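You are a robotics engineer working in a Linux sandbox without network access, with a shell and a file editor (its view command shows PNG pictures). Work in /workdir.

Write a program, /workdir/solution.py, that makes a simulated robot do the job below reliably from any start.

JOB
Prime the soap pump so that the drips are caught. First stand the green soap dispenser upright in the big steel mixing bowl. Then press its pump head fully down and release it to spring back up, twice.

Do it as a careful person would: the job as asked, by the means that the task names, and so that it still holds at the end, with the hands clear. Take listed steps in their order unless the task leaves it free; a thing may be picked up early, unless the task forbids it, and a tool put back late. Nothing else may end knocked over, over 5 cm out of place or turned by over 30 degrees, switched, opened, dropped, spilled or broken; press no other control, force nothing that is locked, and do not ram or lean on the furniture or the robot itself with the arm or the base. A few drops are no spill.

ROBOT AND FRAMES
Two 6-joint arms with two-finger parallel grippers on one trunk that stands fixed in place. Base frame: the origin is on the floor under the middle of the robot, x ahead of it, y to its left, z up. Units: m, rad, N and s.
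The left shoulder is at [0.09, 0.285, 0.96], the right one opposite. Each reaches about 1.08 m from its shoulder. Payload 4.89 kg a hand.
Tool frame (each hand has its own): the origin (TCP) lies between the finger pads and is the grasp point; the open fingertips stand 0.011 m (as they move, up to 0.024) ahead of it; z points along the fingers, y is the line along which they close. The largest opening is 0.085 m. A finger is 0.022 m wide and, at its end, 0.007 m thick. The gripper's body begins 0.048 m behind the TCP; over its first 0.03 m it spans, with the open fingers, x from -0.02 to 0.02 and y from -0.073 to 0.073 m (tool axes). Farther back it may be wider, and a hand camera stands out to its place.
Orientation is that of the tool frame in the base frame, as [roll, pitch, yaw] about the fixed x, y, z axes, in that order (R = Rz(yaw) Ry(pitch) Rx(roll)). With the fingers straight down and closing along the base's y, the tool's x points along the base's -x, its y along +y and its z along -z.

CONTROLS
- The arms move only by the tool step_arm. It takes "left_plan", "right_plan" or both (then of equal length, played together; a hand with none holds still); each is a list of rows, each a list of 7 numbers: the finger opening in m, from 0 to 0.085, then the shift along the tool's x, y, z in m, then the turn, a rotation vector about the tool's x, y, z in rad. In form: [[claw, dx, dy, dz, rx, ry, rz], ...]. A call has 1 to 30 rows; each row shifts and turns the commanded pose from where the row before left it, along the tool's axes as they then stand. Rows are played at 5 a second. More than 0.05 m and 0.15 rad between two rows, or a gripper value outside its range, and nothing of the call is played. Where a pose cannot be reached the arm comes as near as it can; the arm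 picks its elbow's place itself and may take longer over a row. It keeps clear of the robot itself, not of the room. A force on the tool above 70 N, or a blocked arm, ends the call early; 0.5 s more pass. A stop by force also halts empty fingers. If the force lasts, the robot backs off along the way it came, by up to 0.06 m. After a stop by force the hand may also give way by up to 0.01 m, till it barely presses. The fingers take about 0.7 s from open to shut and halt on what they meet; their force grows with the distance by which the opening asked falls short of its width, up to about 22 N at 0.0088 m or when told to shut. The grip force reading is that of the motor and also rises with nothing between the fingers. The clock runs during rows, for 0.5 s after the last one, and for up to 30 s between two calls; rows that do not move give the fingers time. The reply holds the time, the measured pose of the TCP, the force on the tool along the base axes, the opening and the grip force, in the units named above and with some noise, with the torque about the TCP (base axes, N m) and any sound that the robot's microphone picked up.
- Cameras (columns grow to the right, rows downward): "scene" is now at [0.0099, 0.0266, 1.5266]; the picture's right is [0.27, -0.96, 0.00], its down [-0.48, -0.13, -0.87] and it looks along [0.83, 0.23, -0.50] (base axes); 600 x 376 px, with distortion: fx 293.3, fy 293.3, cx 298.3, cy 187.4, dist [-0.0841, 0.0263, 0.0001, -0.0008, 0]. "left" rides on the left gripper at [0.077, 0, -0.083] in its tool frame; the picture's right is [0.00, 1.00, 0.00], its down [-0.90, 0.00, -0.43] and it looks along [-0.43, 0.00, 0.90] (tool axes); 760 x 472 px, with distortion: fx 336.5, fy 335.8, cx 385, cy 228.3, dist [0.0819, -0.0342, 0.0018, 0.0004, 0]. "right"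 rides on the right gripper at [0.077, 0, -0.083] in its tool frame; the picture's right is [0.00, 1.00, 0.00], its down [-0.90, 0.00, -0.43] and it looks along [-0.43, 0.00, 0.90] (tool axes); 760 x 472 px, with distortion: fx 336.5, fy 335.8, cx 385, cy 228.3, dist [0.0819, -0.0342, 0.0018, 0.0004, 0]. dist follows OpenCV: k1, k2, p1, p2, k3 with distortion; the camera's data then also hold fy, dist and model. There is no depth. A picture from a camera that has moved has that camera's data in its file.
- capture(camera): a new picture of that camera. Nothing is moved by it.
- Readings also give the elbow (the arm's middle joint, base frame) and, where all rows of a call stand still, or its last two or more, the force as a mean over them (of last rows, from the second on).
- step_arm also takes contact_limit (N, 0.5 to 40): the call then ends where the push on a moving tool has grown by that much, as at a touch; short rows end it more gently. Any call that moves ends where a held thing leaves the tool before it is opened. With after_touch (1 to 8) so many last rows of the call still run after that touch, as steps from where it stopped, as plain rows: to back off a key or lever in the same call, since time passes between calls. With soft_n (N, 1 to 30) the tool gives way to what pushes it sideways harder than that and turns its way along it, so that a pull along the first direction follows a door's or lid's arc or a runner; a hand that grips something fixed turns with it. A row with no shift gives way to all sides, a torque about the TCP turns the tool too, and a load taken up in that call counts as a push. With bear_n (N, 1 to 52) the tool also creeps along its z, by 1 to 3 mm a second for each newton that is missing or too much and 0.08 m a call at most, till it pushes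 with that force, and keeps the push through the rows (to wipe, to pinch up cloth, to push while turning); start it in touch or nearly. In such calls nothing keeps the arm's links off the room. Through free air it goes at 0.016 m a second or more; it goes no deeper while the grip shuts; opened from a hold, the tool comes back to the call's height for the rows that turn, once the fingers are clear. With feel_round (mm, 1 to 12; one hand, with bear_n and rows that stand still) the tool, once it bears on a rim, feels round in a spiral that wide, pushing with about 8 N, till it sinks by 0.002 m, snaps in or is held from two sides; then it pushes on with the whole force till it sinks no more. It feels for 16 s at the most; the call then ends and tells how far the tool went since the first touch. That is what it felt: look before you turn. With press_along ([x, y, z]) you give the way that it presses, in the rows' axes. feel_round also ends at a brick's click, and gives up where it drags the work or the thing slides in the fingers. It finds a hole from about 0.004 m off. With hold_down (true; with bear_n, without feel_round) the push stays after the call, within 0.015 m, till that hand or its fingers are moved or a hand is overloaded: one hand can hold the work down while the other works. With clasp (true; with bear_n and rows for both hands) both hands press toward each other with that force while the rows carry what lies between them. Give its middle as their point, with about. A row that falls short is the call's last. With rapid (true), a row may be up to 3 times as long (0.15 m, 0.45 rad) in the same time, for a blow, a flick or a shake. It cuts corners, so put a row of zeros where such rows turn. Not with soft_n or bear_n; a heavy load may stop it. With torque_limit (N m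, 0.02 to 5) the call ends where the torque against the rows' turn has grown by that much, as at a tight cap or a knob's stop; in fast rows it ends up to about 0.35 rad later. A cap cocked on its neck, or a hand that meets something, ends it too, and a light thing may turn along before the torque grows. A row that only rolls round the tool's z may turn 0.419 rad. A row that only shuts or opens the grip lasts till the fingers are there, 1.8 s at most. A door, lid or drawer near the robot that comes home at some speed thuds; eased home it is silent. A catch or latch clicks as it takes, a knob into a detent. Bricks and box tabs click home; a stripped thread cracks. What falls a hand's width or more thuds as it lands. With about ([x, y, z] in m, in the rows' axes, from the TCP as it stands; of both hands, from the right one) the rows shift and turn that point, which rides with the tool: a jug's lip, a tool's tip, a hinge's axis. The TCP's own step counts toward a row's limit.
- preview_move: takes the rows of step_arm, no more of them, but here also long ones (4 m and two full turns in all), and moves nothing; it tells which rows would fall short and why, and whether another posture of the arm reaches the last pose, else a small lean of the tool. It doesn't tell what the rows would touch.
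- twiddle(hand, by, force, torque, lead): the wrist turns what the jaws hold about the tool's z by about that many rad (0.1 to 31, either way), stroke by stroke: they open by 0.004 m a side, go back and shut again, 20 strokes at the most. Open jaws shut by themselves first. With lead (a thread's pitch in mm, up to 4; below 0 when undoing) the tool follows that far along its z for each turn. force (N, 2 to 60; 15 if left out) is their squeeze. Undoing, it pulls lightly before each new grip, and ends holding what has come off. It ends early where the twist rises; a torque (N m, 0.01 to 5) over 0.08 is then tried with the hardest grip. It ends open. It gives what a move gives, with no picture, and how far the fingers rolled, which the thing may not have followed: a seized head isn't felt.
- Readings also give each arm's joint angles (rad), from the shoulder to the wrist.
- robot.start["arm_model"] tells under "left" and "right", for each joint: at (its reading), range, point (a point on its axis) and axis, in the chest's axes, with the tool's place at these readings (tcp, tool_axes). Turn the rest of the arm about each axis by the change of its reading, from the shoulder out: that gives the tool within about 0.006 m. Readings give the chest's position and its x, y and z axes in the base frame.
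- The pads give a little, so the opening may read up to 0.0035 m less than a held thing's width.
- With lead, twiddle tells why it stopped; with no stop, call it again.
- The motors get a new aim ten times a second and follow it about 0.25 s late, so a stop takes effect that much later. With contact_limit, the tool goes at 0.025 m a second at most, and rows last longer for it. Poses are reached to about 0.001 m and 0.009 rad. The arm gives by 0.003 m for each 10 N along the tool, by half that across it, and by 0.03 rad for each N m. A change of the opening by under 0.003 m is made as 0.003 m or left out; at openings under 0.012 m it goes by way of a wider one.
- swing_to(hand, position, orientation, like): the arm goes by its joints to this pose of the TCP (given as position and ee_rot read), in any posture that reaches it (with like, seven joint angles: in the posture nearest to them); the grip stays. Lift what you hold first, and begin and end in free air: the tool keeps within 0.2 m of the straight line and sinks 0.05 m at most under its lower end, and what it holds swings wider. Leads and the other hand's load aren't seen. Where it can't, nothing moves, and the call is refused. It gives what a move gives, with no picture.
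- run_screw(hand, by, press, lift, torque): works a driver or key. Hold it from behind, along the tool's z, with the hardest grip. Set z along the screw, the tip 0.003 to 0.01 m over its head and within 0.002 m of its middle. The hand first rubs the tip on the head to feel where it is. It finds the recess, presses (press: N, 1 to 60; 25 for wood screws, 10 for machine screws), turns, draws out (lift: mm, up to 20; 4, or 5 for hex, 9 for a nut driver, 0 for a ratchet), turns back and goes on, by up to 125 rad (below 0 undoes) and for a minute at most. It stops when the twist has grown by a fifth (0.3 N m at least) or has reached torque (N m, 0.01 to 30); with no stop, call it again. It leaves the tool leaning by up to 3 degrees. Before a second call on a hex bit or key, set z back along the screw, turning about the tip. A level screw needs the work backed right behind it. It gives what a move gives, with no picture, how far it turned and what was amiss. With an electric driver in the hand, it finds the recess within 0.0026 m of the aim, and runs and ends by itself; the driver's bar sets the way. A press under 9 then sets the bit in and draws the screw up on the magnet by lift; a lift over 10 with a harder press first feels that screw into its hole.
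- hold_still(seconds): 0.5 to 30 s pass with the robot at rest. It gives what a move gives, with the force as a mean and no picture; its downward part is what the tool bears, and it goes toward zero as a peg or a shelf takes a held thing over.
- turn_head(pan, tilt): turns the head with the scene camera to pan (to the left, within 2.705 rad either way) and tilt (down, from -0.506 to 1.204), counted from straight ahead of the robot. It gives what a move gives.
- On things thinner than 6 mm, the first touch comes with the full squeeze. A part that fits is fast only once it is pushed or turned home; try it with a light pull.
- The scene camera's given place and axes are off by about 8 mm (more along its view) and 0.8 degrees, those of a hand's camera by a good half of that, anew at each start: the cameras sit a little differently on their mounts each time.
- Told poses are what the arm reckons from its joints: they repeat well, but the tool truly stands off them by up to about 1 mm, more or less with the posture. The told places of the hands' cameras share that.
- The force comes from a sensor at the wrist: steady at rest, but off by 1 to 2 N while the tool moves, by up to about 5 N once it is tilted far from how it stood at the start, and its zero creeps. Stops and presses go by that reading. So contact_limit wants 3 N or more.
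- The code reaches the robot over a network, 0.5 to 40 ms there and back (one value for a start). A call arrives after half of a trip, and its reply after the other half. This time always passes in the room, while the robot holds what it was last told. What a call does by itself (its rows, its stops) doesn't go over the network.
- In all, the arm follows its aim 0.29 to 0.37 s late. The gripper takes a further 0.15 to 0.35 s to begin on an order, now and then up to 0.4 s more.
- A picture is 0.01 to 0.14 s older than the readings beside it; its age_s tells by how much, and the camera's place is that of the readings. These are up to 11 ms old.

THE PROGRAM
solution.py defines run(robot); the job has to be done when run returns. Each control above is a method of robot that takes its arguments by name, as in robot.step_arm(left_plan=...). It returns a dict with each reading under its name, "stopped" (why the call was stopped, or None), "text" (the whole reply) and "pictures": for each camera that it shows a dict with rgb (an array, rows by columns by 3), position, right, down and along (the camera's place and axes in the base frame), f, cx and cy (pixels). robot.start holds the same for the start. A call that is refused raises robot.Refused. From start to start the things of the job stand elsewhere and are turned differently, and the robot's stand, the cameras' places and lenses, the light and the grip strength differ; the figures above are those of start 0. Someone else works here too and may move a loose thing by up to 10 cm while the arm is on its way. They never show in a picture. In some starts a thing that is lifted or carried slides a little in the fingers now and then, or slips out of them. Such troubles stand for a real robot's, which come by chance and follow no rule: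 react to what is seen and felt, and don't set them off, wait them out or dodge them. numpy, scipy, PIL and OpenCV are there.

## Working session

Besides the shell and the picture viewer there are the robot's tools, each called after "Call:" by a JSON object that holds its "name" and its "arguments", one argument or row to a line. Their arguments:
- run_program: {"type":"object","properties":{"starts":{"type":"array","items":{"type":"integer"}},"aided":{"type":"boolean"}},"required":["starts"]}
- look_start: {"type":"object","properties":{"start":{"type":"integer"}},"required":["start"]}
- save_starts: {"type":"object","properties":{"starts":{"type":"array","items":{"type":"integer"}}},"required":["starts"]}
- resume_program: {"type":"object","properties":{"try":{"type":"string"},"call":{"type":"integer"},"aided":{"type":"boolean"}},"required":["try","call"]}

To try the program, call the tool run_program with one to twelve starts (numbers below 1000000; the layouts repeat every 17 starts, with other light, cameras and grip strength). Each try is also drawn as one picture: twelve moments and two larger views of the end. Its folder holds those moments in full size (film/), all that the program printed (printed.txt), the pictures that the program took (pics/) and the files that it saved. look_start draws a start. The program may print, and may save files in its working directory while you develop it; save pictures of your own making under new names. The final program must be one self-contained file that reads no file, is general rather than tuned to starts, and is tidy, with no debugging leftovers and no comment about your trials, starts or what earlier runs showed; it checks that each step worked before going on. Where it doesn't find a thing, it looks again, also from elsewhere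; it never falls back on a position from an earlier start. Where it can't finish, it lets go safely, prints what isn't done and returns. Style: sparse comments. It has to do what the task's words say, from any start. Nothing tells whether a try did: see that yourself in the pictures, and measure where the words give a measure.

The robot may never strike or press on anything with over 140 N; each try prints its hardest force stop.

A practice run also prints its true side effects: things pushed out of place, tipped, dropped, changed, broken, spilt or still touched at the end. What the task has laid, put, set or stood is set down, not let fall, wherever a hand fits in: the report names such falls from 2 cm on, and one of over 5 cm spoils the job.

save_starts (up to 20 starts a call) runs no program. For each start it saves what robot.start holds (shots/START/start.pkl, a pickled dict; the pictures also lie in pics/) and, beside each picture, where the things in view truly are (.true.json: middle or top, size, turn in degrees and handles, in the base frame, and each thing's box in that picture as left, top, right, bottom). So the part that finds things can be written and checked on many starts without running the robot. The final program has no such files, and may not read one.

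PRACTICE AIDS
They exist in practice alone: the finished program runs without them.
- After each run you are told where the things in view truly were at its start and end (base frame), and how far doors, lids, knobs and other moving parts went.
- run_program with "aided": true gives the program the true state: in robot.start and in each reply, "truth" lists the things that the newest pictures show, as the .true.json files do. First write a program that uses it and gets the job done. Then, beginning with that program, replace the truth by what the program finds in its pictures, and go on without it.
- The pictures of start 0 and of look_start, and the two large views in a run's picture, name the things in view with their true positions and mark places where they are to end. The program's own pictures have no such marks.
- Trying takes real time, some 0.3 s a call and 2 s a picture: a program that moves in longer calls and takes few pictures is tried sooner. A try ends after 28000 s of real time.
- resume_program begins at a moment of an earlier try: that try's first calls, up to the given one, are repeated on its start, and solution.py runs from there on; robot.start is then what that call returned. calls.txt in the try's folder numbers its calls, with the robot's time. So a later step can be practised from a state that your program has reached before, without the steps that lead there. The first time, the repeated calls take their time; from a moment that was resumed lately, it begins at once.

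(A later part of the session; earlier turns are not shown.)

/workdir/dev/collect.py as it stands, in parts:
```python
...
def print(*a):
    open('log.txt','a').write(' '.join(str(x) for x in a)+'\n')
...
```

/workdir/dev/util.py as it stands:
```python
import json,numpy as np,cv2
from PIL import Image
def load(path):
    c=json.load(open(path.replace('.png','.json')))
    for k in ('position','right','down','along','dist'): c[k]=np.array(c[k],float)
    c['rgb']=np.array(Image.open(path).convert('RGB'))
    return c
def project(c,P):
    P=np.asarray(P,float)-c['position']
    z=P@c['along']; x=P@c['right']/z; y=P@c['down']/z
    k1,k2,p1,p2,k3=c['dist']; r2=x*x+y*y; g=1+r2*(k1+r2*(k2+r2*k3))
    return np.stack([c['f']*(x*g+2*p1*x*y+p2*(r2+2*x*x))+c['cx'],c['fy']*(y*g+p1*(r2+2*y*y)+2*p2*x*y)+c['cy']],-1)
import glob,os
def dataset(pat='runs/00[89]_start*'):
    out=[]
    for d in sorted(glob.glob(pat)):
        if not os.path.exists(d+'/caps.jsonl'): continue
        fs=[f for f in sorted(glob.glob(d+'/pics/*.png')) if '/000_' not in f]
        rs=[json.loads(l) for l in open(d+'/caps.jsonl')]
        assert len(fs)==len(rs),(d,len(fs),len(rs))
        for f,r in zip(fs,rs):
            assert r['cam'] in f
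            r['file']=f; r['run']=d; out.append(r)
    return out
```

View /workdir/m.png

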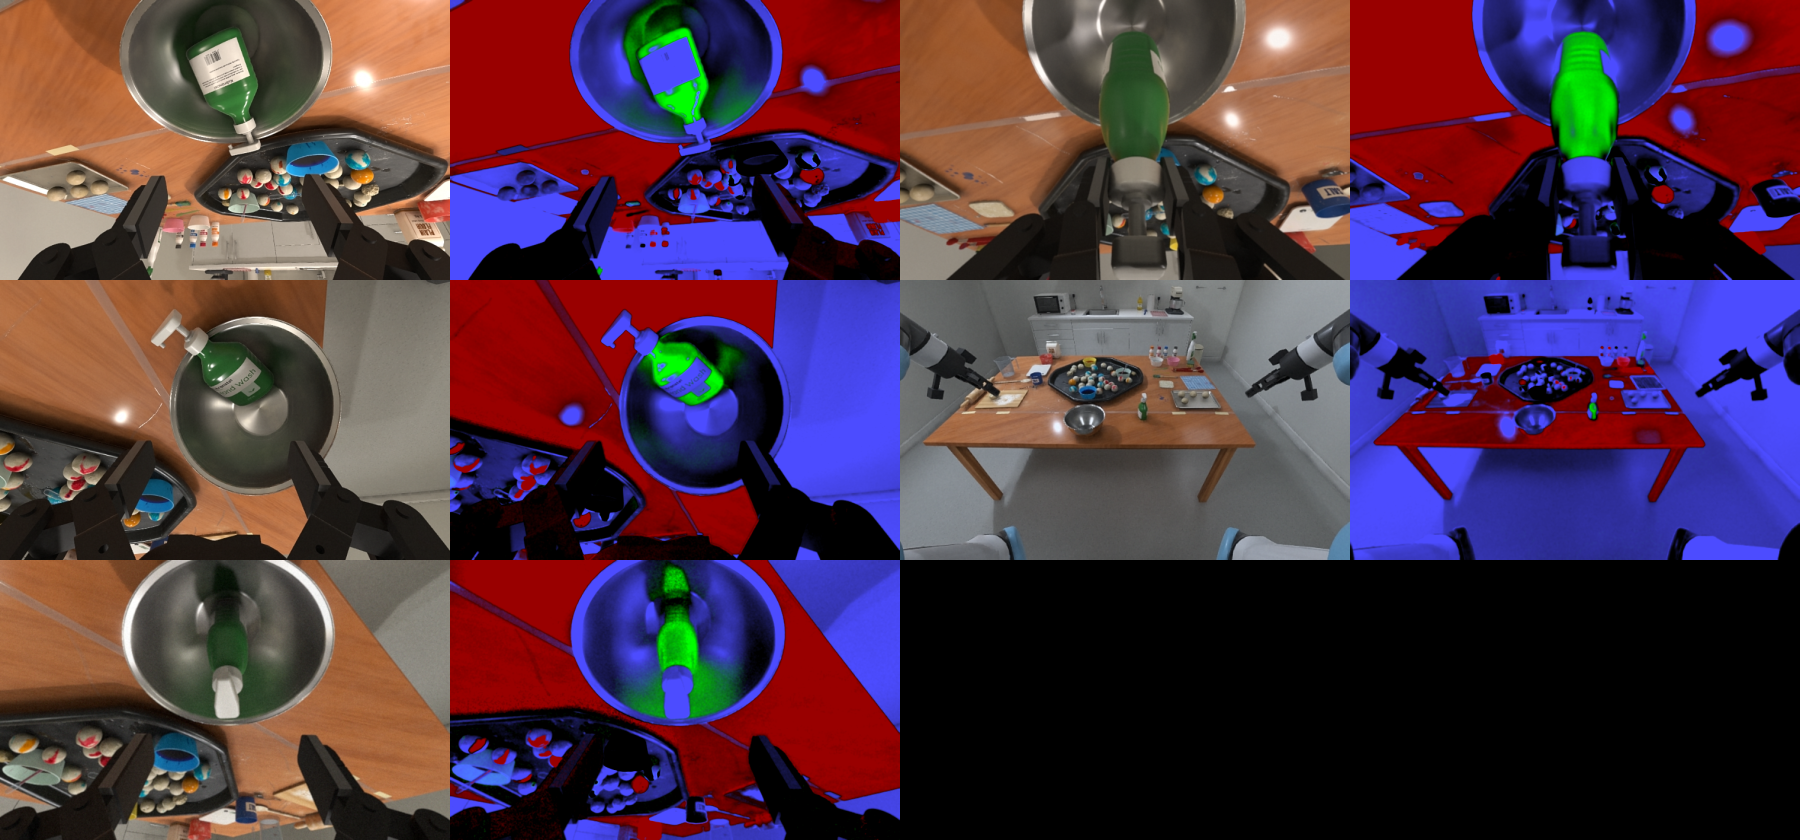

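```bash
cd /workdir; cat > dev/p_vision.py <<'E'
from collections import namedtuple

import cv2
import numpy as np
from scipy.spatial.transform import Rotation

UP = np.array([0.0, 0.0, 1.0])


# ---------------------------------------------------------------- geometry

class Pose(namedtuple("Pose", "p R")):
    def apply(self, points):
        return np.asarray(points) @ self.R.T + self.p

    def local(self, points):
        return (np.asarray(points) - self.p) @ self.R

    def then(self, inner):
        return Pose(self.apply(inner.p), self.R @ inner.R)

    def inverse(self):
        return Pose(-self.p @ self.R, self.R.T)

    def shifted(self, by):
        return Pose(self.p + by, self.R)

    def turned(self, rotvec, about):
        turn = rotation(rotvec)
        return Pose(about + turn @ (self.p - about), turn @ self.R)

    @property
    def tilt(self):
        return np.arccos(np.clip(self.R[2, 2], -1, 1))

    @property
    def yaw(self):
        return np.arctan2(self.R[1, 0] - self.R[0, 1], self.R[0, 0] + self.R[1, 1])


def rotation(rotvec):
    return Rotation.from_rotvec(rotvec).as_matrix()


def rotvec(R):
    return Rotation.from_matrix(R).as_rotvec()


def standing(p, yaw=0.0):
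    return Pose(np.array(p, float), rotation(UP * yaw))


def unit(v):
    return v / (np.linalg.norm(v, axis=-1, keepdims=True) + 1e-12)


def ramp(v, zero, one):
    return np.clip((v - zero) / (one - zero), 0, 1)


def ring(a, b, z, power=2.0, count=48):
    t = np.linspace(0, 2 * np.pi, count, endpoint=False)
    c, s = np.cos(t), np.sin(t)
    r = (abs(c) ** power + abs(s) ** power) ** (-1 / power)
    return np.column_stack([a * r * c, b * r * s, np.full(count, z)])


# ---------------------------------------------------------------- shapes

class Shell:
    """A closed surface through a stack of rings."""

    def __init__(self, rings):
        ends = [np.tile(r.mean(0), (len(r), 1)) for r in (rings[0], rings[-1])]
        self.grid = g = np.array([ends[0], *rings, ends[1]])
        self.next = n = np.roll(g, -1, 1)
        cross = np.cross(n[1:] - g[:-1], g[1:] - n[:-1])
        self.normals = unit(cross)
        self.areas = np.linalg.norm(cross, axis=-1) / 2
        self.middles = (g[1:] + g[:-1] + n[1:] + n[:-1]) / 4

    def outline(self, eye):
        front = ((eye - self.middles) * self.normals).sum(-1) > 0
        rising = front != np.roll(front, 1, 1)
        level = front[1:] != front[:-1]
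        return (np.vstack([self.grid[:-1][rising], self.grid[1:-1][level]]),
                np.vstack([self.grid[1:][rising], self.next[1:-1][level]]))


# The dispenser's frame: origin under its foot, z up its axis, x along the nozzle.
BODY_PROFILE = np.array([  # height, half length, half width, squareness
    [0.000, 0.0330, 0.0190, 2.6], [0.003, 0.0365, 0.0220, 2.6], [0.008, 0.0380, 0.0232, 2.6],
    [0.058, 0.0380, 0.0232, 2.6], [0.066, 0.0390, 0.0250, 2.6], [0.076, 0.0380, 0.0245, 2.5],
    [0.086, 0.0330, 0.0220, 2.3], [0.098, 0.0225, 0.0170, 2.1], [0.108, 0.0135, 0.0135, 2.0],
    [0.117, 0.0130, 0.0130, 2.0]])
CAP_PROFILE = np.array([  # height, radius
    [0.117, 0.0155], [0.1245, 0.0155], [0.132, 0.0155], [0.134, 0.0135], [0.134, 0.0075],
    [0.137, 0.0075], [0.137, 0.0043], [0.1445, 0.0043], [0.152, 0.0043]])
HEAD_PROFILE = np.array([  # along the nozzle, half width, bottom, top
    [-0.012, 0.0090, 0.1525, 0.1640], [-0.009, 0.0110, 0.1520, 0.1650], [0.006, 0.0110, 0.1520, 0.1650],
    [0.038, 0.0052, 0.1540, 0.1640]])
LABEL = (0.030, 0.020, 0.061)  # half width, bottom, top


def resample(profile, step):
    knots = profile[:, 0]
    at = np.unique(np.concatenate([np.linspace(a, b, int(np.ceil((b - a) / step)) + 1)
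                                   for a, b in zip(knots, knots[1:])]))
    return np.column_stack([np.interp(at, knots, column) for column in profile.T])


def head_ring(x, half, bottom, top):
    y, z, _ = ring(half, (top - bottom) / 2, 0, 6.0, 16).T
    return np.column_stack([np.full(len(y), x), y, z + (top + bottom) / 2])


class Dispenser:
    def __init__(self):
        self.body = Shell([ring(a, b, z, n) for z, a, b, n in resample(BODY_PROFILE, 0.005)])
        self.cap = Shell([ring(r, r, z, count=24) for z, r in CAP_PROFILE])
        self.head = Shell([head_ring(*row) for row in resample(HEAD_PROFILE, 0.004)])
        self.shells = (self.body, self.cap, self.head)
        self.middle = UP * 0.09

    def outline(self, eye):
        return [np.vstack(ends) for ends in zip(*(s.outline(eye) for s in self.shells))]


class Pads:
    """The edges of the open finger pads that the hand's camera sees against the room."""

    def __init__(self, opening):
        y, tip = opening / 2, 0.011
        lines = [((0.011, y + 0.0015, tip), (0.011, y + 0.006, tip), (0, 0, 1)),
                 ((0.008, y, tip), (-0.007, y, tip), (0, -1, 1)),
                 ((-0.011, y, tip - 0.006), (-0.011, y, tip - 0.034), (-1, -1, 0)),
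                 ((0.011, y + 0.007, tip - 0.002), (0.011, y + 0.007, tip - 0.007), (1, 1, 0))]
        points = np.vstack([np.linspace(a, b, 10) for a, b, _ in lines])
        outward = np.repeat([unit(np.array(n, float)) for _, _, n in lines], 10, 0)
        self.points, self.outward = (np.vstack([v, v * [1, -1, 1]]) for v in (points, outward))


# ---------------------------------------------------------------- pictures

class View:
    def __init__(self, picture, shift=0.0):
        self.eye = np.array(picture["position"], float) + shift
        self.axes = np.array([picture[k] for k in ("right", "down", "along")], float)
        self.focal = np.array([picture["f"], picture.get("fy", picture["f"])])
        self.centre = np.array([picture["cx"], picture["cy"]])
        self.dist = np.array(picture.get("dist", np.zeros(5)), float)
        self.rgb = cv2.GaussianBlur(np.asarray(picture["rgb"], np.float32), (0, 0), 0.8)
        self.root = np.sqrt(self.rgb + 8)
        r, g, b = np.moveaxis(np.log(self.rgb + 12), 2, 0)
        spread = np.maximum(np.maximum(r, g), b) - np.minimum(np.minimum(r, g), b)
        self.green = ramp(g - np.maximum(r, b), 0.03, 0.45)
        self.wood = ramp(r - g, 0.15, 0.35) * ramp(r - b, 0.3, 0.6)
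        self.white = ramp(spread, 0.55, 0.25) * ramp((r + g + b) / 3, np.log(50), np.log(170))

    def project(self, points):
        x, y, z = np.moveaxis((points - self.eye) @ self.axes.T, -1, 0)
        z = np.maximum(z, 1e-3)
        x, y = x / z, y / z
        k1, k2, p1, p2, k3 = self.dist
        r2 = np.minimum(x * x + y * y, 3.0)
        gain = 1 + r2 * (k1 + r2 * (k2 + r2 * k3))
        u = x * gain + 2 * p1 * x * y + p2 * (r2 + 2 * x * x)
        v = y * gain + 2 * p2 * x * y + p1 * (r2 + 2 * y * y)
        return np.stack([u, v], -1) * self.focal + self.centre

    def rays(self, pixels):
        (fx, fy), (cx, cy) = self.focal, self.centre
        K = np.array([[fx, 0, cx], [0, fy, cy], [0, 0, 1]])
        xy = cv2.undistortPoints(np.asarray(pixels, float).reshape(-1, 1, 2), K, self.dist)[:, 0]
        return unit(np.column_stack([xy, np.ones(len(xy))]) @ self.axes)

    def inside(self, pixels, margin=0):
        size = np.array(self.rgb.shape[1::-1])
        return ((pixels >= margin) & (pixels <= size - 1 - margin)).all(-1)


def sample(image, pixels):
    pixels = np.clip(pixels, -1e4, 1e4).astype(np.float32)
    return cv2.remap(image, pixels[..., 0], pixels[..., 1], cv2.INTER_LINEAR)


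def mount_error(shots):
    """How far a hand's camera sits off its told place, in tool axes, from its view of the open pads."""
    picture, tool, opening = shots[0]
    view, pads = View(picture), Pads(opening)
    stack = np.array([cv2.GaussianBlur(np.asarray(s[0]["rgb"], np.float32), (0, 0), 0.8) for s in shots])
    backdrop = ramp(stack[..., 0].max(0), 40, 130) + ramp(np.ptp(stack, axis=0).max(-1), 15, 60)
    rng = np.random.default_rng(0)
    best, spread = np.zeros(3), 0.005
    for gap in (0.002, 0.0015, 0.001, 0.0007, 0.0005, 0.0005, 0.0005):
        tries = best + spread * rng.normal(size=(600, 1, 3))
        outer, inner = (sample(backdrop, view.project(tool.apply(pads.points + s * gap * pads.outward - tries)))
                        for s in (1, -1))
        score = (outer - inner).mean(1)
        best, spread = tries[np.argsort(-score)[:12], 0].mean(0), spread * 0.6
    return best, score.max()


def snap(shape, views, pose, slack, reaches=(8, 5, 3, 2, 2)):
    """Pulls a shape's outline onto the edges in the views; gives the pose and the share of it that fits.

    slack: how far the pose may be off, in shift along and turn about the base axes."""
    slack = np.array(slack, float)
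    offset = np.zeros(6)
    origin, pivot = pose, pose.apply(shape.middle)

    def placed(x):
        return origin.turned(x[3:] * slack[3:], pivot).shifted(x[:3] * slack[:3])

    for reach in reaches:
        pose, found, total = placed(offset), [], 1e-9
        for view in views:
            a, b = shape.outline(pose.local(view.eye))
            ua, ub = view.project(pose.apply(a)), view.project(pose.apply(b))
            length = np.linalg.norm(ub - ua, axis=1) * view.inside((ua + ub) / 2, reach + 3)
            keep = length > 0.05
            if not keep.any():
                continue
            at, across = (ua + ub)[keep] / 2, unit(ub - ua)[keep, ::-1] * [1, -1]
            miss, strength = nearest_edge(view, at, across, reach)
            found.append((view, (a + b)[keep] / 2, at + miss[:, None] * across, across, length[keep] * strength))
            total += length.sum()
        if not found:
            return pose, 0.0

        def misses(x):
            trial = placed(x)
            return np.concatenate([((v.project(trial.apply(pts)) - goal) * across).sum(1)
                                   for v, pts, goal, across, _ in found])

        weight = np.concatenate([f[4] for f in found])
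        miss = misses(offset)
        slope = np.column_stack([(misses(offset + 0.01 * e) - miss) / 0.01 for e in np.eye(6)])
        step = np.zeros(6)
        for _ in range(5):
            w = 0.05 * weight / (1 + ((miss + slope @ step) / (0.35 * reach)) ** 2)
            step = -np.linalg.solve(slope.T * w @ slope + np.eye(6), slope.T * w @ miss + offset)
        offset += step
    return placed(offset), float(weight @ (abs(miss + slope @ step) < 1.2) / total)


def nearest_edge(view, at, across, reach):
    steps = np.arange(-reach - 1.5, reach + 2, 0.5)
    colours = sample(view.root, at[:, None] + steps[:, None] * across[:, None])
    change = np.linalg.norm(colours[:, 2:] - colours[:, :-2], axis=-1)
    left, middle, right = change[:, :-2], change[:, 1:-1], change[:, 2:]
    steps = steps[2:-2]
    peaks = np.where((middle >= left) & (middle >= right), middle, 0)
    k = np.arange(len(at)), (peaks * np.exp(-0.5 * (steps / reach) ** 2)).argmax(1)
    fine = 0.25 * (right[k] - left[k]) / np.maximum(2 * middle[k] - left[k] - right[k], 1e-6)
    return steps[k[1]] + np.clip(fine, -0.25, 0.25), ramp(peaks[k], 0.12, 0.5)
E
cat > dev/cal.py <<'E'
import sys,pickle; sys.path.insert(0,'dev')
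from util import *
from p_vision import *
def tool(rd,h): return Pose(np.array(rd[h+'_position']),Rotation.from_euler('xyz',rd[h+'_ee_rot']).as_matrix())
def calib(D,run,h,n=3):
    rs=[r for r in D if r['run']==run and r['cam']==h and r['read'][h+'_opening']>0.084][:n-1]
    shots=[(load(r['file']),tool(r['read'],h),r['read'][h+'_opening']) for r in rs]+[(load(run+f'/pics/000_{h}.png'),None,None)]
    return mount_error(shots),shots
if __name__=='__main__':
    D=dataset(); out={}; tiles=[]; E=[]
    for run in sorted({r['run'] for r in D}):
        for h in ('left','right'):
            (e,s),shots=calib(D,run,h,2); (e3,s3),_=calib(D,run,h,5); out[run,h]=e3; E.append(e3)
            print(run[5:],h[0],np.round(e*1000,1),'%.2f'%s,np.round((e3-e)*1000,1),end=' | ' if h=='left' else '\n')
            pic,t,o=shots[0]; v=View(pic,t.R@e); im=cv2.resize(pic['rgb'],None,fx=3,fy=3)
            for u in v.project(t.apply(Pads(o).points)): cv2.circle(im,tuple(((u+.5)*3).astype(int)),1,(0,255,255),-1)
            tiles.append(im[275*3:420*3,215*3:295*3]); tiles.append(im[275*3:420*3,485*3:565*3])
    print(np.mean(E,0),np.std(E,0))
    pickle.dump(out,open('dev/cal.pkl','wb'))
    Image.fromarray(np.hstack(tiles[:6])).save('m.png')
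E
python3 dev/cal.py
```

```text
008_start0 l [ 3.1  0.1 -1.8] 0.94 [-0.6 -0.2 -0.7] | 008_start0 r [ 3.6 -2.8 -2.9] 0.76 [-0. -0.  0.]
008_start14 l [1.1 0.2 6.9] 0.82 [0. 0. 0.] | 008_start14 r [ 9.   0.  -3.2] 0.80 [0. 0. 0.]
008_start15 l [ 4.2 -2.3  8.5] 1.03 [1.  0.4 1.6] | 008_start15 r [ 2.7 -0.6  0.2] 0.88 [-0. -0.  0.]
008_start19 l [-4.4 -4.7  4.8] 0.97 [-0.1  0.1  0.1] | 008_start19 r [ 0.9 -3.   2.3] 0.92 [-0.3 -0.1 -0.2]
008_start20 l [ 1.2 -3.9  1.1] 0.89 [ 0.1 -0.   0.3] | 008_start20 r [ 1.2 -0.8 -7.4] 0.90 [-0.1  0.   0.2]
008_start22 l [-1.2  4.7  1. ] 0.94 [-0.  -0.   0.1] | 008_start22 r [1.9 1.3 2.9] 0.82 [ 0.7 -0.2  0.4]
008_start25 l [0.1 1.  4. ] 0.93 [0. 0. 0.] | 008_start25 r [ 3.2 -0.   0.1] 0.79 [0. 0. 0.]
008_start28 l [-0.4  2.1  0.7] 0.99 [-0.   0.   0.1] | 008_start28 r [ 3.  -0.9 -2.3] 0.87 [0.9 0.1 1.4]
008_start7 l [-5.1  1.2  2.9] 1.03 [ 0.1 -0.   0.4] | 008_start7 r [ 1.3 -1.1  4.1] 0.95 [0.1 0.  0.5]
008_start9 l [ 5.1  2.7 -3. ] 1.10 [0. 0. 0.] | 008_start9 r [ 0.1 -1.6  8. ] 1.06 [0. 0. 0.]
009_start1 l [-1.7  5.3 -0.1] 0.87 [0.3 0.5 1.3] | 009_start1 r [1.3 3.1 3.1] 0.92 [0.5 0.3 1.7]
009_start12 l [ 1.1 -3.6 -1.5] 1.03 [-0.1  0.   0.1] | 009_start12 r [ 0.6  4.7 -7.1] 1.03 [-0.1  0.   0.4]
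009_start13 l [ 4.1 -2.  -0.2] 0.91 [1.4 0.2 0.8] | 009_start13 r [ 1.   0.4 -3.8] 0.89 [ 0.1 -0.1  0.3]
009_start15 l [ 4.3 -2.1  8.4] 1.02 [1.  0.4 1.4] | 009_start15 r [ 2.6 -0.6  0.4] 0.90 [-0.  -0.   0.1]
009_start16 l [ 0.5 -2.1  2.9] 0.83 [-0.1  0.   0.1] | 009_start16 r [ 2.  -4.6 -1.2] 0.79 [-0.  -0.  -0.1]
009_start4 l [ 3.2 -0.4 -2.8] 0.88 [ 0.5 -0.6 -0.6] | 009_start4 r [-2.4 -1.9 -0.6] 0.87 [0.  0.  0.1]
009_start5 l [ 7.9 -3.8 -5.1] 0.89 [-0.2 -0.   0.2] | 009_start5 r [ 8.1 -3.2 -2.5] 0.81 [ 0.2 -0.1  0.6]
009_start8 l [ 0.  -1.4  4. ] 0.90 [ 0.1 -0.  -0. ] | 009_start8 r [0.6 1.2 2.1] 0.97 [0.1 0.  0.4]
[ 0.00192497 -0.00052554  0.0009498 ] [0.0030657  0.00256118 0.00412454]
```

View /workdir/m.png

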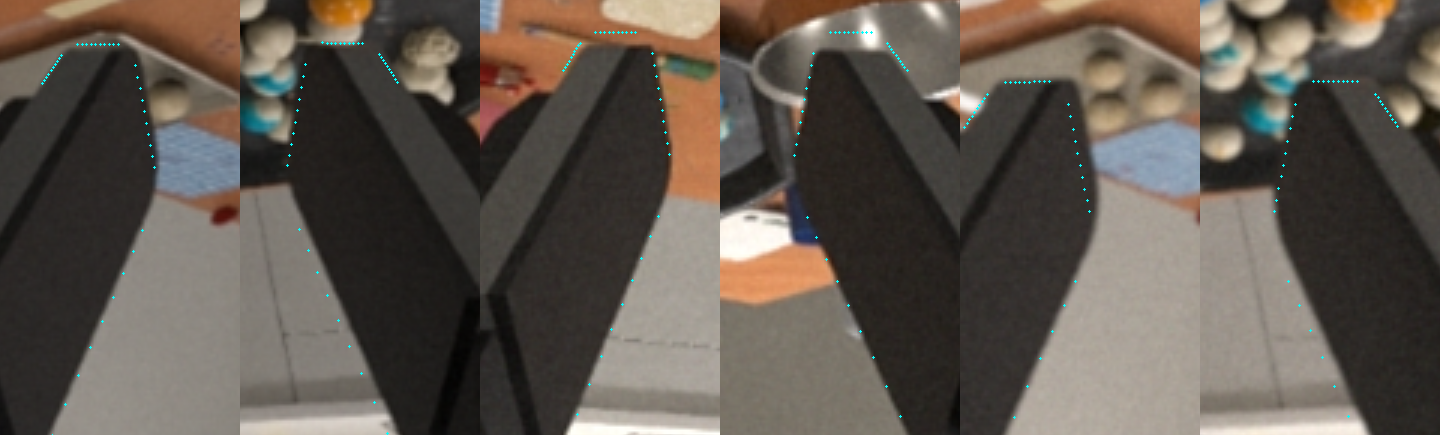

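```bash
cd /workdir; cat > dev/padfit.py <<'E'
import sys,pickle; sys.path.insert(0,'dev')
from util import *
from p_vision import *
from cal import tool
from scipy.optimize import least_squares
S=[]
for s in range(17):
    d=pickle.load(open(f'shots/{s}/start.pkl','rb'))
    for h in ('left','right'):
        pic=d['pictures'][h]; t=tool(d,h); o=d[h+'_opening']
        e,_=mount_error([(pic,t,o)]); S.append([View(pic),t,o,np.r_[e,0,0,0]])
def lines(g,o):
    y=o/2
    L=[((0.011,y+0.002,g[0]),(0.011,y+0.0055,g[0])),((0.007,y,g[1]),(-0.005,y,g[2])),((g[3],y,0.004),(g[4],y,-0.022)),((0.011,y+g[5],0.008),(0.011,y+g[5],0.004))]
    A=np.vstack([np.linspace(a,b,11)[:-1] for a,b in L]); B=np.vstack([np.linspace(a,b,11)[1:] for a,b in L])
    return np.vstack([A,A*[1,-1,1]]),np.vstack([B,B*[1,-1,1]])
C=np.array([0.077,0,-0.0846])
def proj(v,t,x,P): return v.project(t.apply((P-C-x[:3])@rotation(x[3:])+C))
g=np.array([.011,.011,.011,-.011,-.011,.007])
for it,reach in enumerate((6,5,4,3,3,2)):
    M=[]
    for v,t,o,x in S:
        A,B=lines(g,o); ua,ub=proj(v,t,x,A),proj(v,t,x,B); at=(ua+ub)/2; ac=unit(ub-ua)[:,::-1]*[1,-1]
        m,w=nearest_edge(v,at,ac,reach); M.append((at+m[:,None]*ac,ac,w))
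    def res(q):
        r=[]
        for (v,t,o,_),(goal,ac,w),x in zip(S,M,q[6:].reshape(-1,6)):
            A,B=lines(q[:6],o); r+= [((proj(v,t,x,(A+B)/2)-goal)*ac).sum(1)*w*0.7, x/np.array([.003]*3+[.005]*3)*0.5]
        return np.concatenate(r)
    r=least_squares(res,np.r_[g,np.concatenate([s[3] for s in S])],loss='cauchy',x_scale=0.001,max_nfev=6)
    g=r.x[:6]; X=r.x[6:].reshape(-1,6)
    for s,x in zip(S,X): s[3]=x
    print(np.round(g*1000,2),np.round(X.mean(0)*1000,2),np.round(X.std(0)*1000,2),np.median(abs(r.fun)))
print(np.round(np.median(r.fun.reshape(len(S),-1)[:,:80],0),1).reshape(8,10))
E
python3 dev/padfit.py
```

```text
[  9.42  11.74  11.72  -9.92 -10.13   7.06] [ 2.12 -0.69  0.39  0.    0.    0.01] [3.31 2.49 4.5  0.01 0.06 0.03] 0.21928893738690786
[  9.49  11.72  11.73  -9.9  -10.1    7.05] [ 2.09 -0.71  0.39 -0.02 -0.    0.04] [3.27 2.5  4.49 0.12 0.08 0.15] 0.18114995929856625
[  8.04  11.7   11.72 -10.94 -11.15   6.28] [ 1.09 -0.61  0.4  -0.81 -0.03  1.62] [3.23 2.39 4.4  4.16 1.19 6.04] 0.10996020870073138
[  8.38  11.73  11.77 -10.75 -10.97   6.4 ] [ 1.22 -0.56  0.38  0.09  0.55  1.33] [3.22 2.31 4.39 3.15 2.76 4.47] 0.07563197214560552
[  8.31  11.7   11.73 -10.76 -10.99   6.4 ] [ 1.22 -0.54  0.34  0.14  0.43  1.47] [3.21 2.3  4.4  3.16 2.81 4.74] 0.06662822546707926
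[  8.35  11.72  11.74 -10.74 -10.98   6.41] [ 1.23 -0.54  0.36  0.16  0.45  1.48] [3.21 2.31 4.39 3.15 2.81 4.55] 0.07094371673016722
[[ 0.1 -0.  -0.  -0.  -0.  -0.  -0.  -0.  -0.   0. ]
 [-0.  -0.   0.   0.  -0.  -0.  -0.   0.   0.   0. ]
 [ 0.   0.   0.   0.  -0.  -0.  -0.   0.   0.   0. ]
 [ 0.2  0.1  0.  -0.  -0.  -0.  -0.  -0.  -0.  -0. ]
 [-0.1 -0.   0.   0.   0.   0.   0.  -0.   0.  -0. ]
 [ 0.  -0.  -0.   0.  -0.   0.  -0.  -0.  -0.  -0. ]
 [-0.  -0.  -0.  -0.  -0.   0.  -0.   0.   0.   0.1]
 [-0.2 -0.1  0.   0.   0.1  0.   0.   0.   0.   0. ]]
```

```bash
cd /workdir; python3 - <<'E'
s=open('dev/p_vision.py').read()
i=s.index('class Pads:'); j=s.index('# ---------------------------------------------------------------- pictures')
s=s[:i]+'''class Pads:
    """The edges of the open finger pads that the hand's camera sees against the room."""

    middle = np.array([0.077, 0.0, -0.084])

    def __init__(self, opening):
        y = opening / 2
        lines = [((0.011, y + 0.002, 0.00835), (0.011, y + 0.0055, 0.00835), (0, 0, 1)),
                 ((0.007, y, 0.0117), (-0.005, y, 0.0117), (0, -1, 1)),
                 ((-0.01075, y, 0.004), (-0.011, y, -0.022), (-1, -1, 0)),
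                 ((0.011, y + 0.0064, 0.008), (0.011, y + 0.0064, 0.004), (1, 1, 0))]
        starts = np.vstack([np.linspace(a, b, 11)[:-1] for a, b, _ in lines])
        ends = np.vstack([np.linspace(a, b, 11)[1:] for a, b, _ in lines])
        outward = np.repeat([unit(np.array(n, float)) for _, _, n in lines], 10, 0)
        self.starts, self.ends, self.outward = (np.vstack([v, v * [1, -1, 1]]) for v in (starts, ends, outward))

    def outline(self, eye):
        return self.starts, self.ends


'''+s[j:]
s=s.replace('''    def __init__(self, picture, shift=0.0):
        self.eye = np.array(picture["position"], float) + shift
        self.axes = np.array([picture[k] for k in ("right", "down", "along")], float)
''','''    def __init__(self, picture, mount=None):
        axes = np.column_stack([picture[k] for k in ("right", "down", "along")])
        self.pose = Pose(np.array(picture["position"], float), Rotation.from_matrix(axes).as_matrix())
        if mount is not None:
            self.pose = self.pose.then(mount)
        self.eye, self.axes = self.pose.p, self.pose.R.T
''')
i=s.index('def mount_error'); j=s.index('def snap')
s=s[:i]+'''def mount_error(shots):
    """How a hand's camera sits off its told pose, from (picture, tool pose, opening) with open pads."""
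    picture, tool, opening = shots[0]
    view, pads = View(picture), Pads(opening)
    stack = np.array([View(s[0]).rgb for s in shots])
    backdrop = ramp(stack[..., 0].max(0), 40, 130) + ramp(np.ptp(stack, axis=0).max(-1), 15, 60)
    rng = np.random.default_rng(0)
    shift, spread = np.zeros(3), 0.005
    for gap in (0.002, 0.0015, 0.001, 0.0007, 0.0005, 0.0005):
        tries = shift + spread * rng.normal(size=(600, 1, 3))
        outer, inner = (sample(backdrop, view.project(tool.apply(pads.starts + g * pads.outward + tries)))
                        for g in (gap, -gap))
        shift, spread = tries[np.argsort((inner - outer).mean(1))[:12], 0].mean(0), spread * 0.6
    views = [View({**picture, "rgb": s[0]["rgb"]}) for s in shots]
    seen, fit = snap(pads, views, tool.shifted(tool.R @ shift), [0.003] * 3 + [0.005] * 3, (3, 2, 2, 2))
    if fit < 0.5:
        return None
    return view.pose.inverse().then(tool).then(seen.inverse()).then(view.pose)


'''+s[j:]
open('dev/p_vision.py','w').write(s)
E
cat > dev/cal.py <<'E'
import sys,pickle; sys.path.insert(0,'dev')
from util import *
from p_vision import *
def tool(rd,h): return Pose(np.array(rd[h+'_position']),Rotation.from_euler('xyz',rd[h+'_ee_rot']).as_matrix())
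def calib(D,run,h,n=3):
    rs=[r for r in D if r['run']==run and r['cam']==h and r['read'][h+'_opening']>0.084][:n-1]
    shots=[(load(r['file']),tool(r['read'],h),r['read'][h+'_opening']) for r in rs]+[(load(run+f'/pics/000_{h}.png'),None,None)]
    return mount_error(shots)
def true_pose(r):
    d,p=r['truth']['soap dispenser'],r['truth']['soap dispenser pump']
    c=np.array(d['centre'])
    if d['tilt']<3: return standing(c-UP*0.0683,np.radians(d['yaw']+180))
    z=-unit(np.array(p['axis'])); x=np.array(p['centre'])-np.array(p['handles'][0]); x=unit(x-z*(x@z))
    return Pose(c-z*0.0683,np.column_stack([x,np.cross(z,x),z]))
if __name__=='__main__':
    D=dataset(); out={}; E=[]
    for run in sorted({r['run'] for r in D}):
        for h in ('left','right'):
            m=calib(D,run,h,2); m2=calib(D,run,h,6); out[run,h]=m and tuple(m)
            if m is None or m2 is None: print(run,h,'none'); continue
            E.append(np.r_[m.p,rotvec(m.R),m2.p-m.p,rotvec(m2.R)-rotvec(m.R)]*1000)
    print(np.round(np.mean(E,0),1),np.round(np.std(E,0),1),np.round(abs(np.array(E)).max(0),1),sep='\n')
    pickle.dump(out,open('dev/cal.pkl','wb'))
E
python3 dev/cal.py
cat > dev/shape.py <<'E'
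import sys,pickle; sys.path.insert(0,'dev')
from util import *
import p_vision as V
from p_vision import *
from cal import *
D=dataset(); CAL=pickle.load(open('dev/cal.pkl','rb'))
def view(r):
    m=CAL.get((r['run'],r['cam'])); return View(load(r['file']),m and Pose(*m))
def draw(v,shape,P,S=2,size=170,c=None):
    im=cv2.resize(np.clip(v.rgb,0,255).astype(np.uint8),None,fx=S,fy=S,interpolation=cv2.INTER_CUBIC)
    a,b=shape.outline(P.local(v.eye))
    for p,q in zip(v.project(P.apply(a)),v.project(P.apply(b))):
        cv2.line(im,tuple(((p+.5)*S*16-8).astype(int)),tuple(((q+.5)*S*16-8).astype(int)),(0,255,255),1,cv2.LINE_AA,4)
    c=v.project(P.apply(shape.middle))*S if c is None else c
    return cv2.getRectSubPix(im,(int(size*S*1.3),int(2*size*S)),tuple(map(float,c)))
if __name__=='__main__':
    d=Dispenser(); T=[]
    R=[r for r in D if r['fresh'] and r['tag'] in ('pre','around','at') and r['truth']['soap dispenser']['tilt']==0 and r['truth']['soap dispenser']['centre'][2]<0.82]
    for r in R[0:40:10]+R[1:2]:
        v=view(r); T.append(draw(v,d,true_pose(r),S=2.2,size=140 ))
    Image.fromarray(np.hstack(T)).save('m.png'); print(len(R))
E
python3 dev/shape.py
```

```text
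[-0.6 -1.2  0.1  0.1  0.2  0.9  0.  -0.  -0.   0.1 -0.   0.2]
[2.5 2.6 4.2 0.4 1.3 3.2 0.1 0.1 0.1 0.6 0.6 1. ]
[5.4 7.3 7.8 1.1 2.7 6.9 0.3 0.2 0.2 1.9 1.8 3.5]
46
```

View /workdir/m.png

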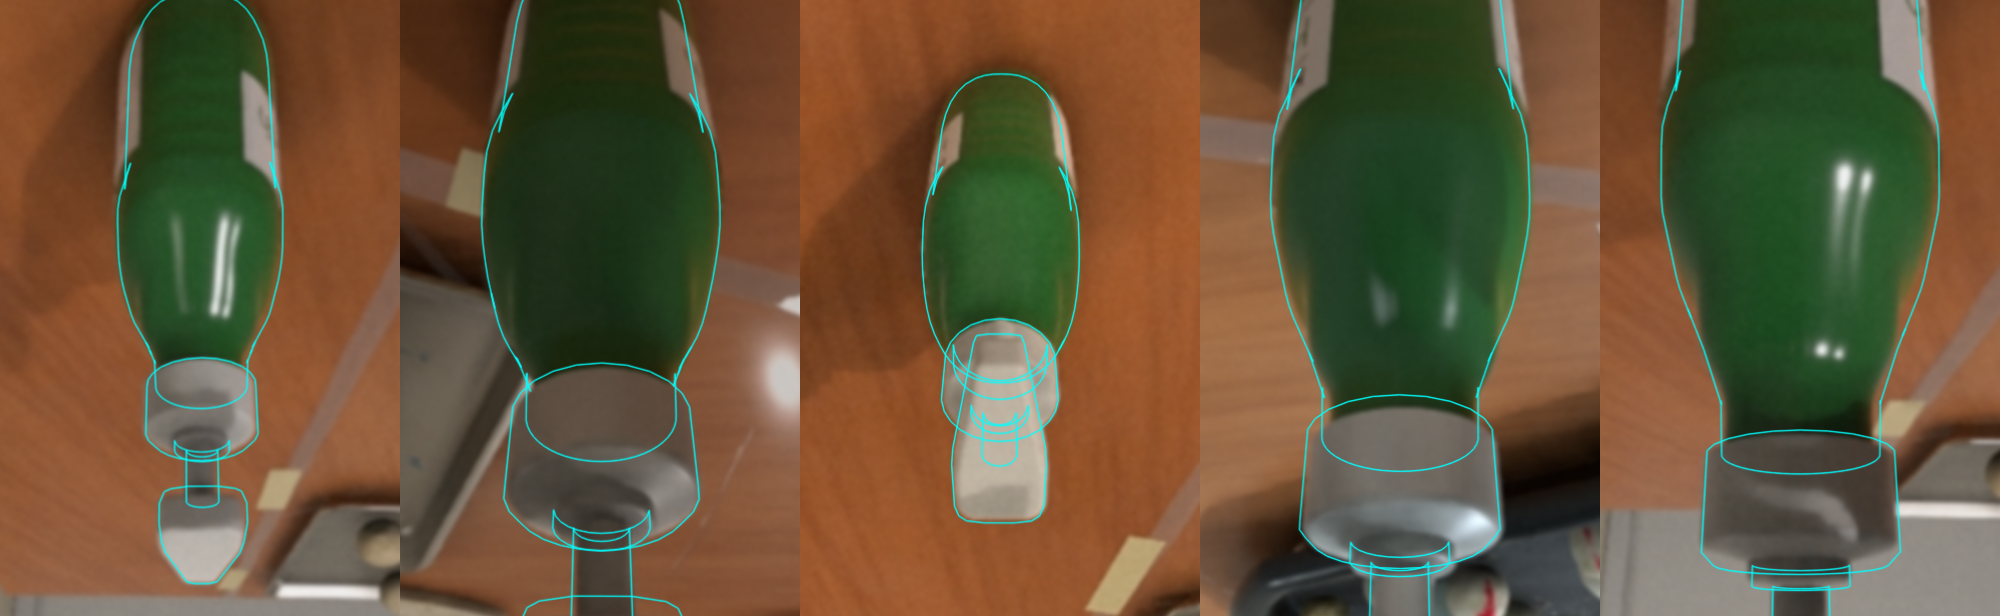

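```bash
cd /workdir; python3 - <<'E'
s=open('dev/p_vision.py').read()
s=s.replace('''        return [np.vstack(ends) for ends in zip(*(s.outline(eye) for s in self.shells))]
''','''        a, b = (np.vstack(ends) for ends in zip(*(s.outline(eye) for s in self.shells)))
        seen = ~self.hidden((a + b) / 2, eye)
        return a[seen], b[seen]

    def hidden(self, points, eye):
        sight = points[:, None] + np.geomspace(0.002, 0.12, 28)[:, None] * unit(eye - points)[:, None]
        x, y, z = np.moveaxis(sight, -1, 0)

        def at(profile, key):
            return [np.interp(key, profile[:, 0], c, left=0, right=0) for c in profile.T[1:]]

        (a, b, n), (r,), (w, low, high) = at(BODY_PROFILE, z), at(CAP_PROFILE, z), at(HEAD_PROFILE, x)
        skin = 0.0008
        body = (a > 0) & (abs(x / (a - skin)) ** n + abs(y / (b - skin)) ** n < 1)
        cap = np.hypot(x, y) < r - skin
        head = (abs(y) < w - skin) & (z > low + skin) & (z < high - skin)
        return (body | cap | head).any(1)
''')
open('dev/p_vision.py','w').write(s)
E
cat > dev/shapefit.py <<'E'
import sys; sys.path.insert(0,'dev')
from shape import *
V.BODY_PROFILE=np.array([[0,.034,.020,2.6],[.003,.037,.023,2.6],[.008,.0385,.0245,2.6],[.030,.0385,.025,2.6],[.060,.039,.025,2.6],[.072,.0385,.0248,2.6],[.082,.035,.023,2.4],[.092,.028,.019,2.2],[.102,.019,.0155,2.1],[.109,.0135,.0135,2],[.117,.013,.013,2]])
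R=[r for r in D if r['fresh'] and r['tag'] in ('pre','around','at','away') and r['cam']!='scene']
R=[r for r in R if r['tag']!='at' or hash(r['file'])%3==0]
R=[r for r in R if not(r['run'][5:8]=='009' and r['tag']=='away')]
VS=[view(r) for r in R]; PS=[true_pose(r) for r in R]; print(len(R))
B0,C0,H0=V.BODY_PROFILE.copy(),V.CAP_PROFILE.copy(),V.HEAD_PROFILE.copy()
def setq(q):
    B,C,H=B0.copy(),C0.copy(),H0.copy(); q=list(q)
    for i in range(len(B)):
        B[i,1]+=q.pop(); d=q.pop()
        if i>=9: B[i,2]=B[i,1]
        else: B[i,2]+=d
    d=q.pop(); B[:7,3]+=d*300
    d=q.pop(); C[0,0]+=d; B[-1,0]+=d*0
    C[:3,1]+=q.pop(); C[2,0]+=q.pop(); C[3,1]+=q.pop(); C[3:5,0]+=q.pop(); C[4:6,1]+=q.pop(); C[5:7,0]+=q.pop(); C[6:,1]+=q.pop()
    for i in range(4):
        for j in range(4): H[i,j]+=q.pop()
    V.BODY_PROFILE,V.CAP_PROFILE,V.HEAD_PROFILE=B,C,H
NB=[int(np.ceil((b-a)/0.005))+1 for a,b in zip(B0[:-1,0],B0[1:,0])]
def res2(profile,step):
    n=NB if len(profile)==len(B0) else [2,5,9]
    return np.vstack([np.linspace(a,b,k)[:-1] for a,b,k in zip(profile,profile[1:],n)]+[profile[-1]])
V.resample=res2
N=22+1+8+16; q=np.zeros(N)
def allpts(d): return np.vstack([s.grid.reshape(-1,3) for s in d.shells])
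from scipy.spatial import cKDTree
for it,reach in enumerate((4,3,3,2,2,2)):
    setq(q); d=Dispenser(); P0=allpts(d); tree=cKDTree(P0); dP=[]
    for k in range(N):
        e=q.copy(); e[k]+=1e-4; setq(e); dP.append((allpts(Dispenser())-P0)/1e-4)
    setq(q); dP=np.array(dP)
    H=np.eye(N)/0.002**2; g=q/0.002**2; fits=[]; offs=[]
    for r,v,P in zip(R,VS,PS):
        up=r['truth']['soap dispenser']['tilt']<3
        Q,f=snap(d,[v],P,[.0007,.0007,.0004,.004,.004,.01] if up else [.001]*3+[.02,.02,.05],(3,2)); fits.append(f); offs.append(np.r_[Q.p+Q.R[:,2]*.1-P.p-P.R[:,2]*.1])
        a,b=d.outline(Q.local(v.eye)); ia,ib=tree.query(a)[1],tree.query(b)[1]
        ua,ub=v.project(Q.apply(a)),v.project(Q.apply(b)); L=np.linalg.norm(ub-ua,axis=1)*v.inside(ua,6); at=(ua+ub)/2; ac=unit(ub-ua)[:,::-1]*[1,-1]
        m,w=nearest_edge(v,at,ac,reach); w=w*L*0.05/(1+(m/1.0)**2)
        mid=(a+b)/2; u0=v.project(Q.apply(mid))
        J=np.array([((v.project(Q.apply(mid+1e-4*(dP[k][ia]+dP[k][ib])/2))-u0)*ac).sum(1)/1e-4 for k in range(N)]).T
        H+=J.T*w@J; g-=J.T*w@m
    q-=np.linalg.solve(H,g); print(it,np.mean(fits),np.round(np.mean(offs,0)*1000,2),np.round(np.std(offs,0)*1000,2))
setq(q); np.set_printoptions(suppress=True,precision=4)
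print(V.BODY_PROFILE,V.CAP_PROFILE,V.HEAD_PROFILE,sep='\n')
E
python3 dev/shapefit.py
```

```text
72
0 0.7226919109813762 [-0.05 -0.09  0.01] [0.62 0.61 0.29]
1 0.7921054630793376 [-0.05 -0.09  0.  ] [0.69 0.65 0.33]
2 0.8073116730866753 [-0.05 -0.09 -0.01] [0.71 0.65 0.34]
3 0.8144550219376208 [-0.06 -0.09 -0.01] [0.7  0.66 0.34]
4 0.816482540177355 [-0.06 -0.09 -0.02] [0.7  0.66 0.34]
5 0.8195563404997657 [-0.06 -0.09 -0.03] [0.7  0.66 0.35]
[[0.     0.0344 0.0207 2.6838]
 [0.003  0.0377 0.0225 2.6838]
 [0.008  0.0391 0.0245 2.6838]
 [0.03   0.0388 0.0258 2.6838]
 [0.06   0.0389 0.0247 2.6838]
 [0.072  0.0385 0.0243 2.6838]
 [0.082  0.035  0.0226 2.4838]
 [0.092  0.0264 0.0186 2.2   ]
 [0.102  0.0168 0.0149 2.1   ]
 [0.109  0.0125 0.0125 2.    ]
 [0.117  0.014  0.014  2.    ]]
[[0.1176 0.0156]
 [0.1245 0.0156]
 [0.1314 0.0156]
 [0.1338 0.0122]
 [0.1338 0.0079]
 [0.1366 0.0079]
 [0.1366 0.004 ]
 [0.1445 0.004 ]
 [0.152  0.004 ]]
[[-0.0107  0.0081  0.1536  0.1645]
 [-0.0079  0.011   0.1536  0.1653]
 [ 0.0058  0.0112  0.1529  0.1656]
 [ 0.0372  0.0054  0.1542  0.1647]]
```

```bash
cd /workdir; python3 - <<'E'
s=open('dev/p_vision.py').read()
i=s.index('BODY_PROFILE = '); j=s.index('LABEL = ')
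s=s[:i]+'''BODY_PROFILE = np.array([  # height, half length, half width, squareness
    [0.000, 0.0344, 0.0207, 2.7], [0.003, 0.0377, 0.0225, 2.7], [0.008, 0.0390, 0.0245, 2.7],
    [0.030, 0.0390, 0.0255, 2.7], [0.060, 0.0389, 0.0249, 2.7], [0.072, 0.0385, 0.0243, 2.7],
    [0.082, 0.0350, 0.0226, 2.5], [0.092, 0.0264, 0.0186, 2.2], [0.102, 0.0168, 0.0149, 2.1],
    [0.109, 0.0128, 0.0128, 2.0], [0.118, 0.0128, 0.0128, 2.0]])
CAP_PROFILE = np.array([  # height, radius
    [0.1176, 0.0156], [0.1245, 0.0156], [0.1314, 0.0156], [0.1338, 0.0122], [0.1339, 0.0079],
    [0.1366, 0.0079], [0.1367, 0.0040], [0.1445, 0.0040], [0.1530, 0.0040]])
HEAD_PROFILE = np.array([  # along the nozzle, half width, bottom, top
    [-0.0107, 0.0081, 0.1536, 0.1645], [-0.0079, 0.0110, 0.1533, 0.1653], [0.0058, 0.0112, 0.1530, 0.1654],
    [0.0372, 0.0054, 0.1542, 0.1647]])
'''+s[j:]
open('dev/p_vision.py','w').write(s)
E
cat > dev/meas2.py <<'E'
import sys; sys.path.insert(0,'dev')
from shape import *
def pick(run,tag,k=0): return [r for r in D if r['run'].endswith(run) and r['tag']==tag][k]
T=[]
d=Dispenser()
for r in (pick('009_start5','around',1),pick('009_start12','around',1)):
    v=view(r); P,f=snap(d,[v],true_pose(r),[.002]*3+[.03]*3)
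    sg=np.sign(P.local(v.eye)[1])
    x,z=np.meshgrid(np.arange(-40,40,.16)/1000,np.arange(80,0,-.16)/1000)
    y=sg*0.025*np.clip(1-abs(x/0.039)**2.7,0,1)**(1/2.7)
    im=sample(v.rgb,v.project(P.apply(np.stack([x,y,z],-1)))).astype(np.uint8)
    for k in range(0,500,62): im[int(k*62.5/62),:]=im[:,int(k*62.5/62)]=(255,0,0)
    T.append(im)
r=pick('008_start15','over'); v=view(r); c=np.array(r['truth']['mixing bowl']['top'])
for z,r0,r1 in ((0.855,0.085,0.125),(0.754,0.015,0.055)):
    t,rad=np.meshgrid(np.linspace(0,2*np.pi,400),np.linspace(r0,r1,500))
    im=sample(v.rgb,v.project(np.stack([c[0]+rad*np.cos(t),c[1]+rad*np.sin(t),t*0+z],-1))).astype(np.uint8)
    for k in range(8): im[int(k*62.5),::4]=(255,0,0)
    T.append(im)
Image.fromarray(np.hstack(T)).save('m.png')
E
python3 dev/meas2.py
```

```text
Traceback (most recent call last):
  File "/workdir/dev/meas2.py", line 12, in <module>
    for k in range(0,500,62): im[int(k*62.5/62),:]=im[:,int(k*62.5/62)]=(255,0,0)
                              ~~^^^^^^^^^^^^^^^^^^
IndexError: index 500 is out of bounds for axis 0 with size 500
```

View /workdir/m.png

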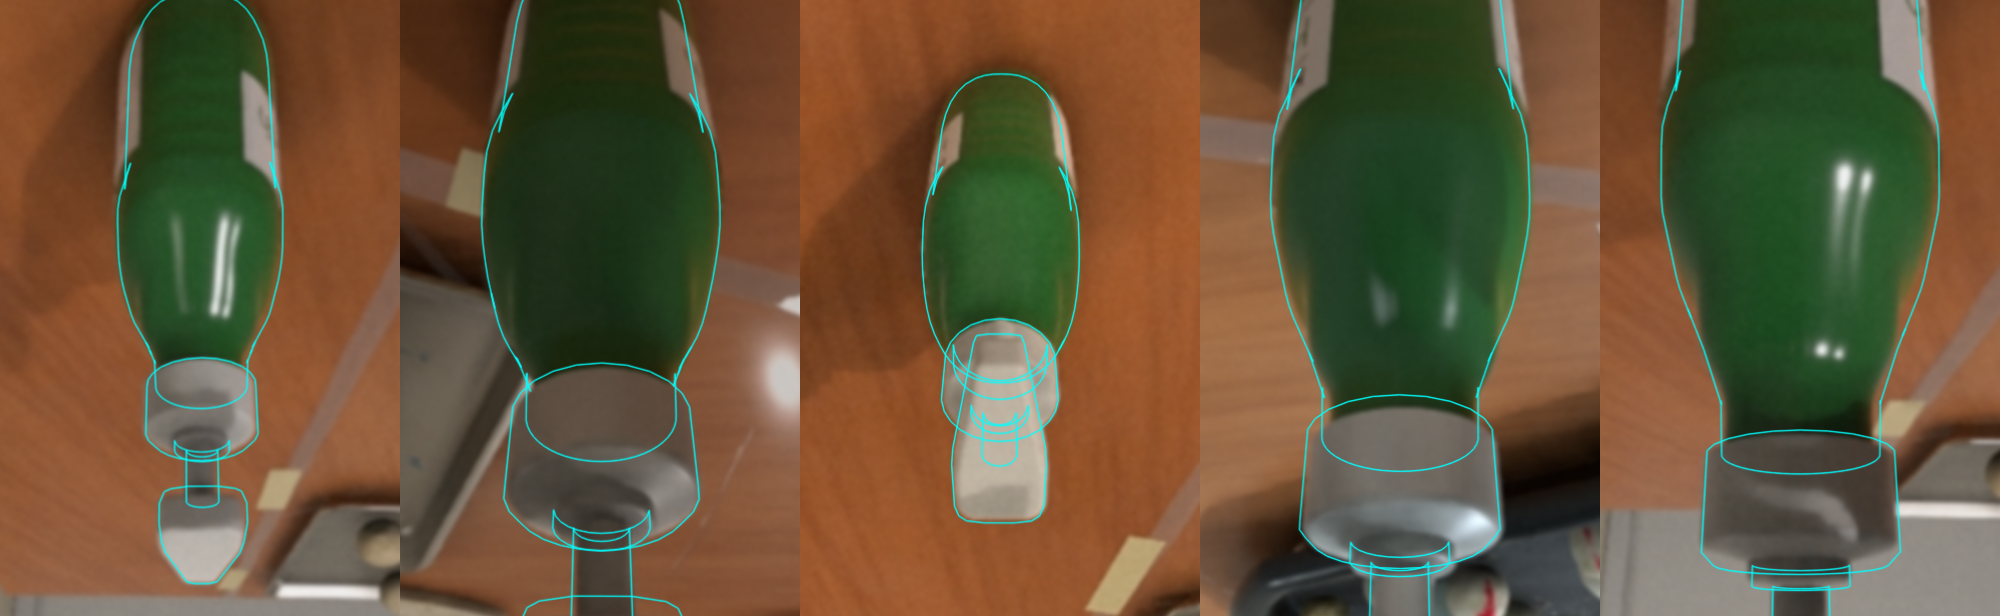

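```bash
cd /workdir; sed -i 's/for k in range(0,500,62): im\[int(k\*62.5\/62),:\]=im\[:,int(k\*62.5\/62)\]/for k in range(8): im[int(k*62.5),:]=im[:,int(k*62.5)]/; s/Image.fromarray(np.hstack(T)).save/Image.fromarray(np.hstack(T)).resize((1350,375)).save/' dev/meas2.py; python3 dev/meas2.py
```

```text
(no output)
```

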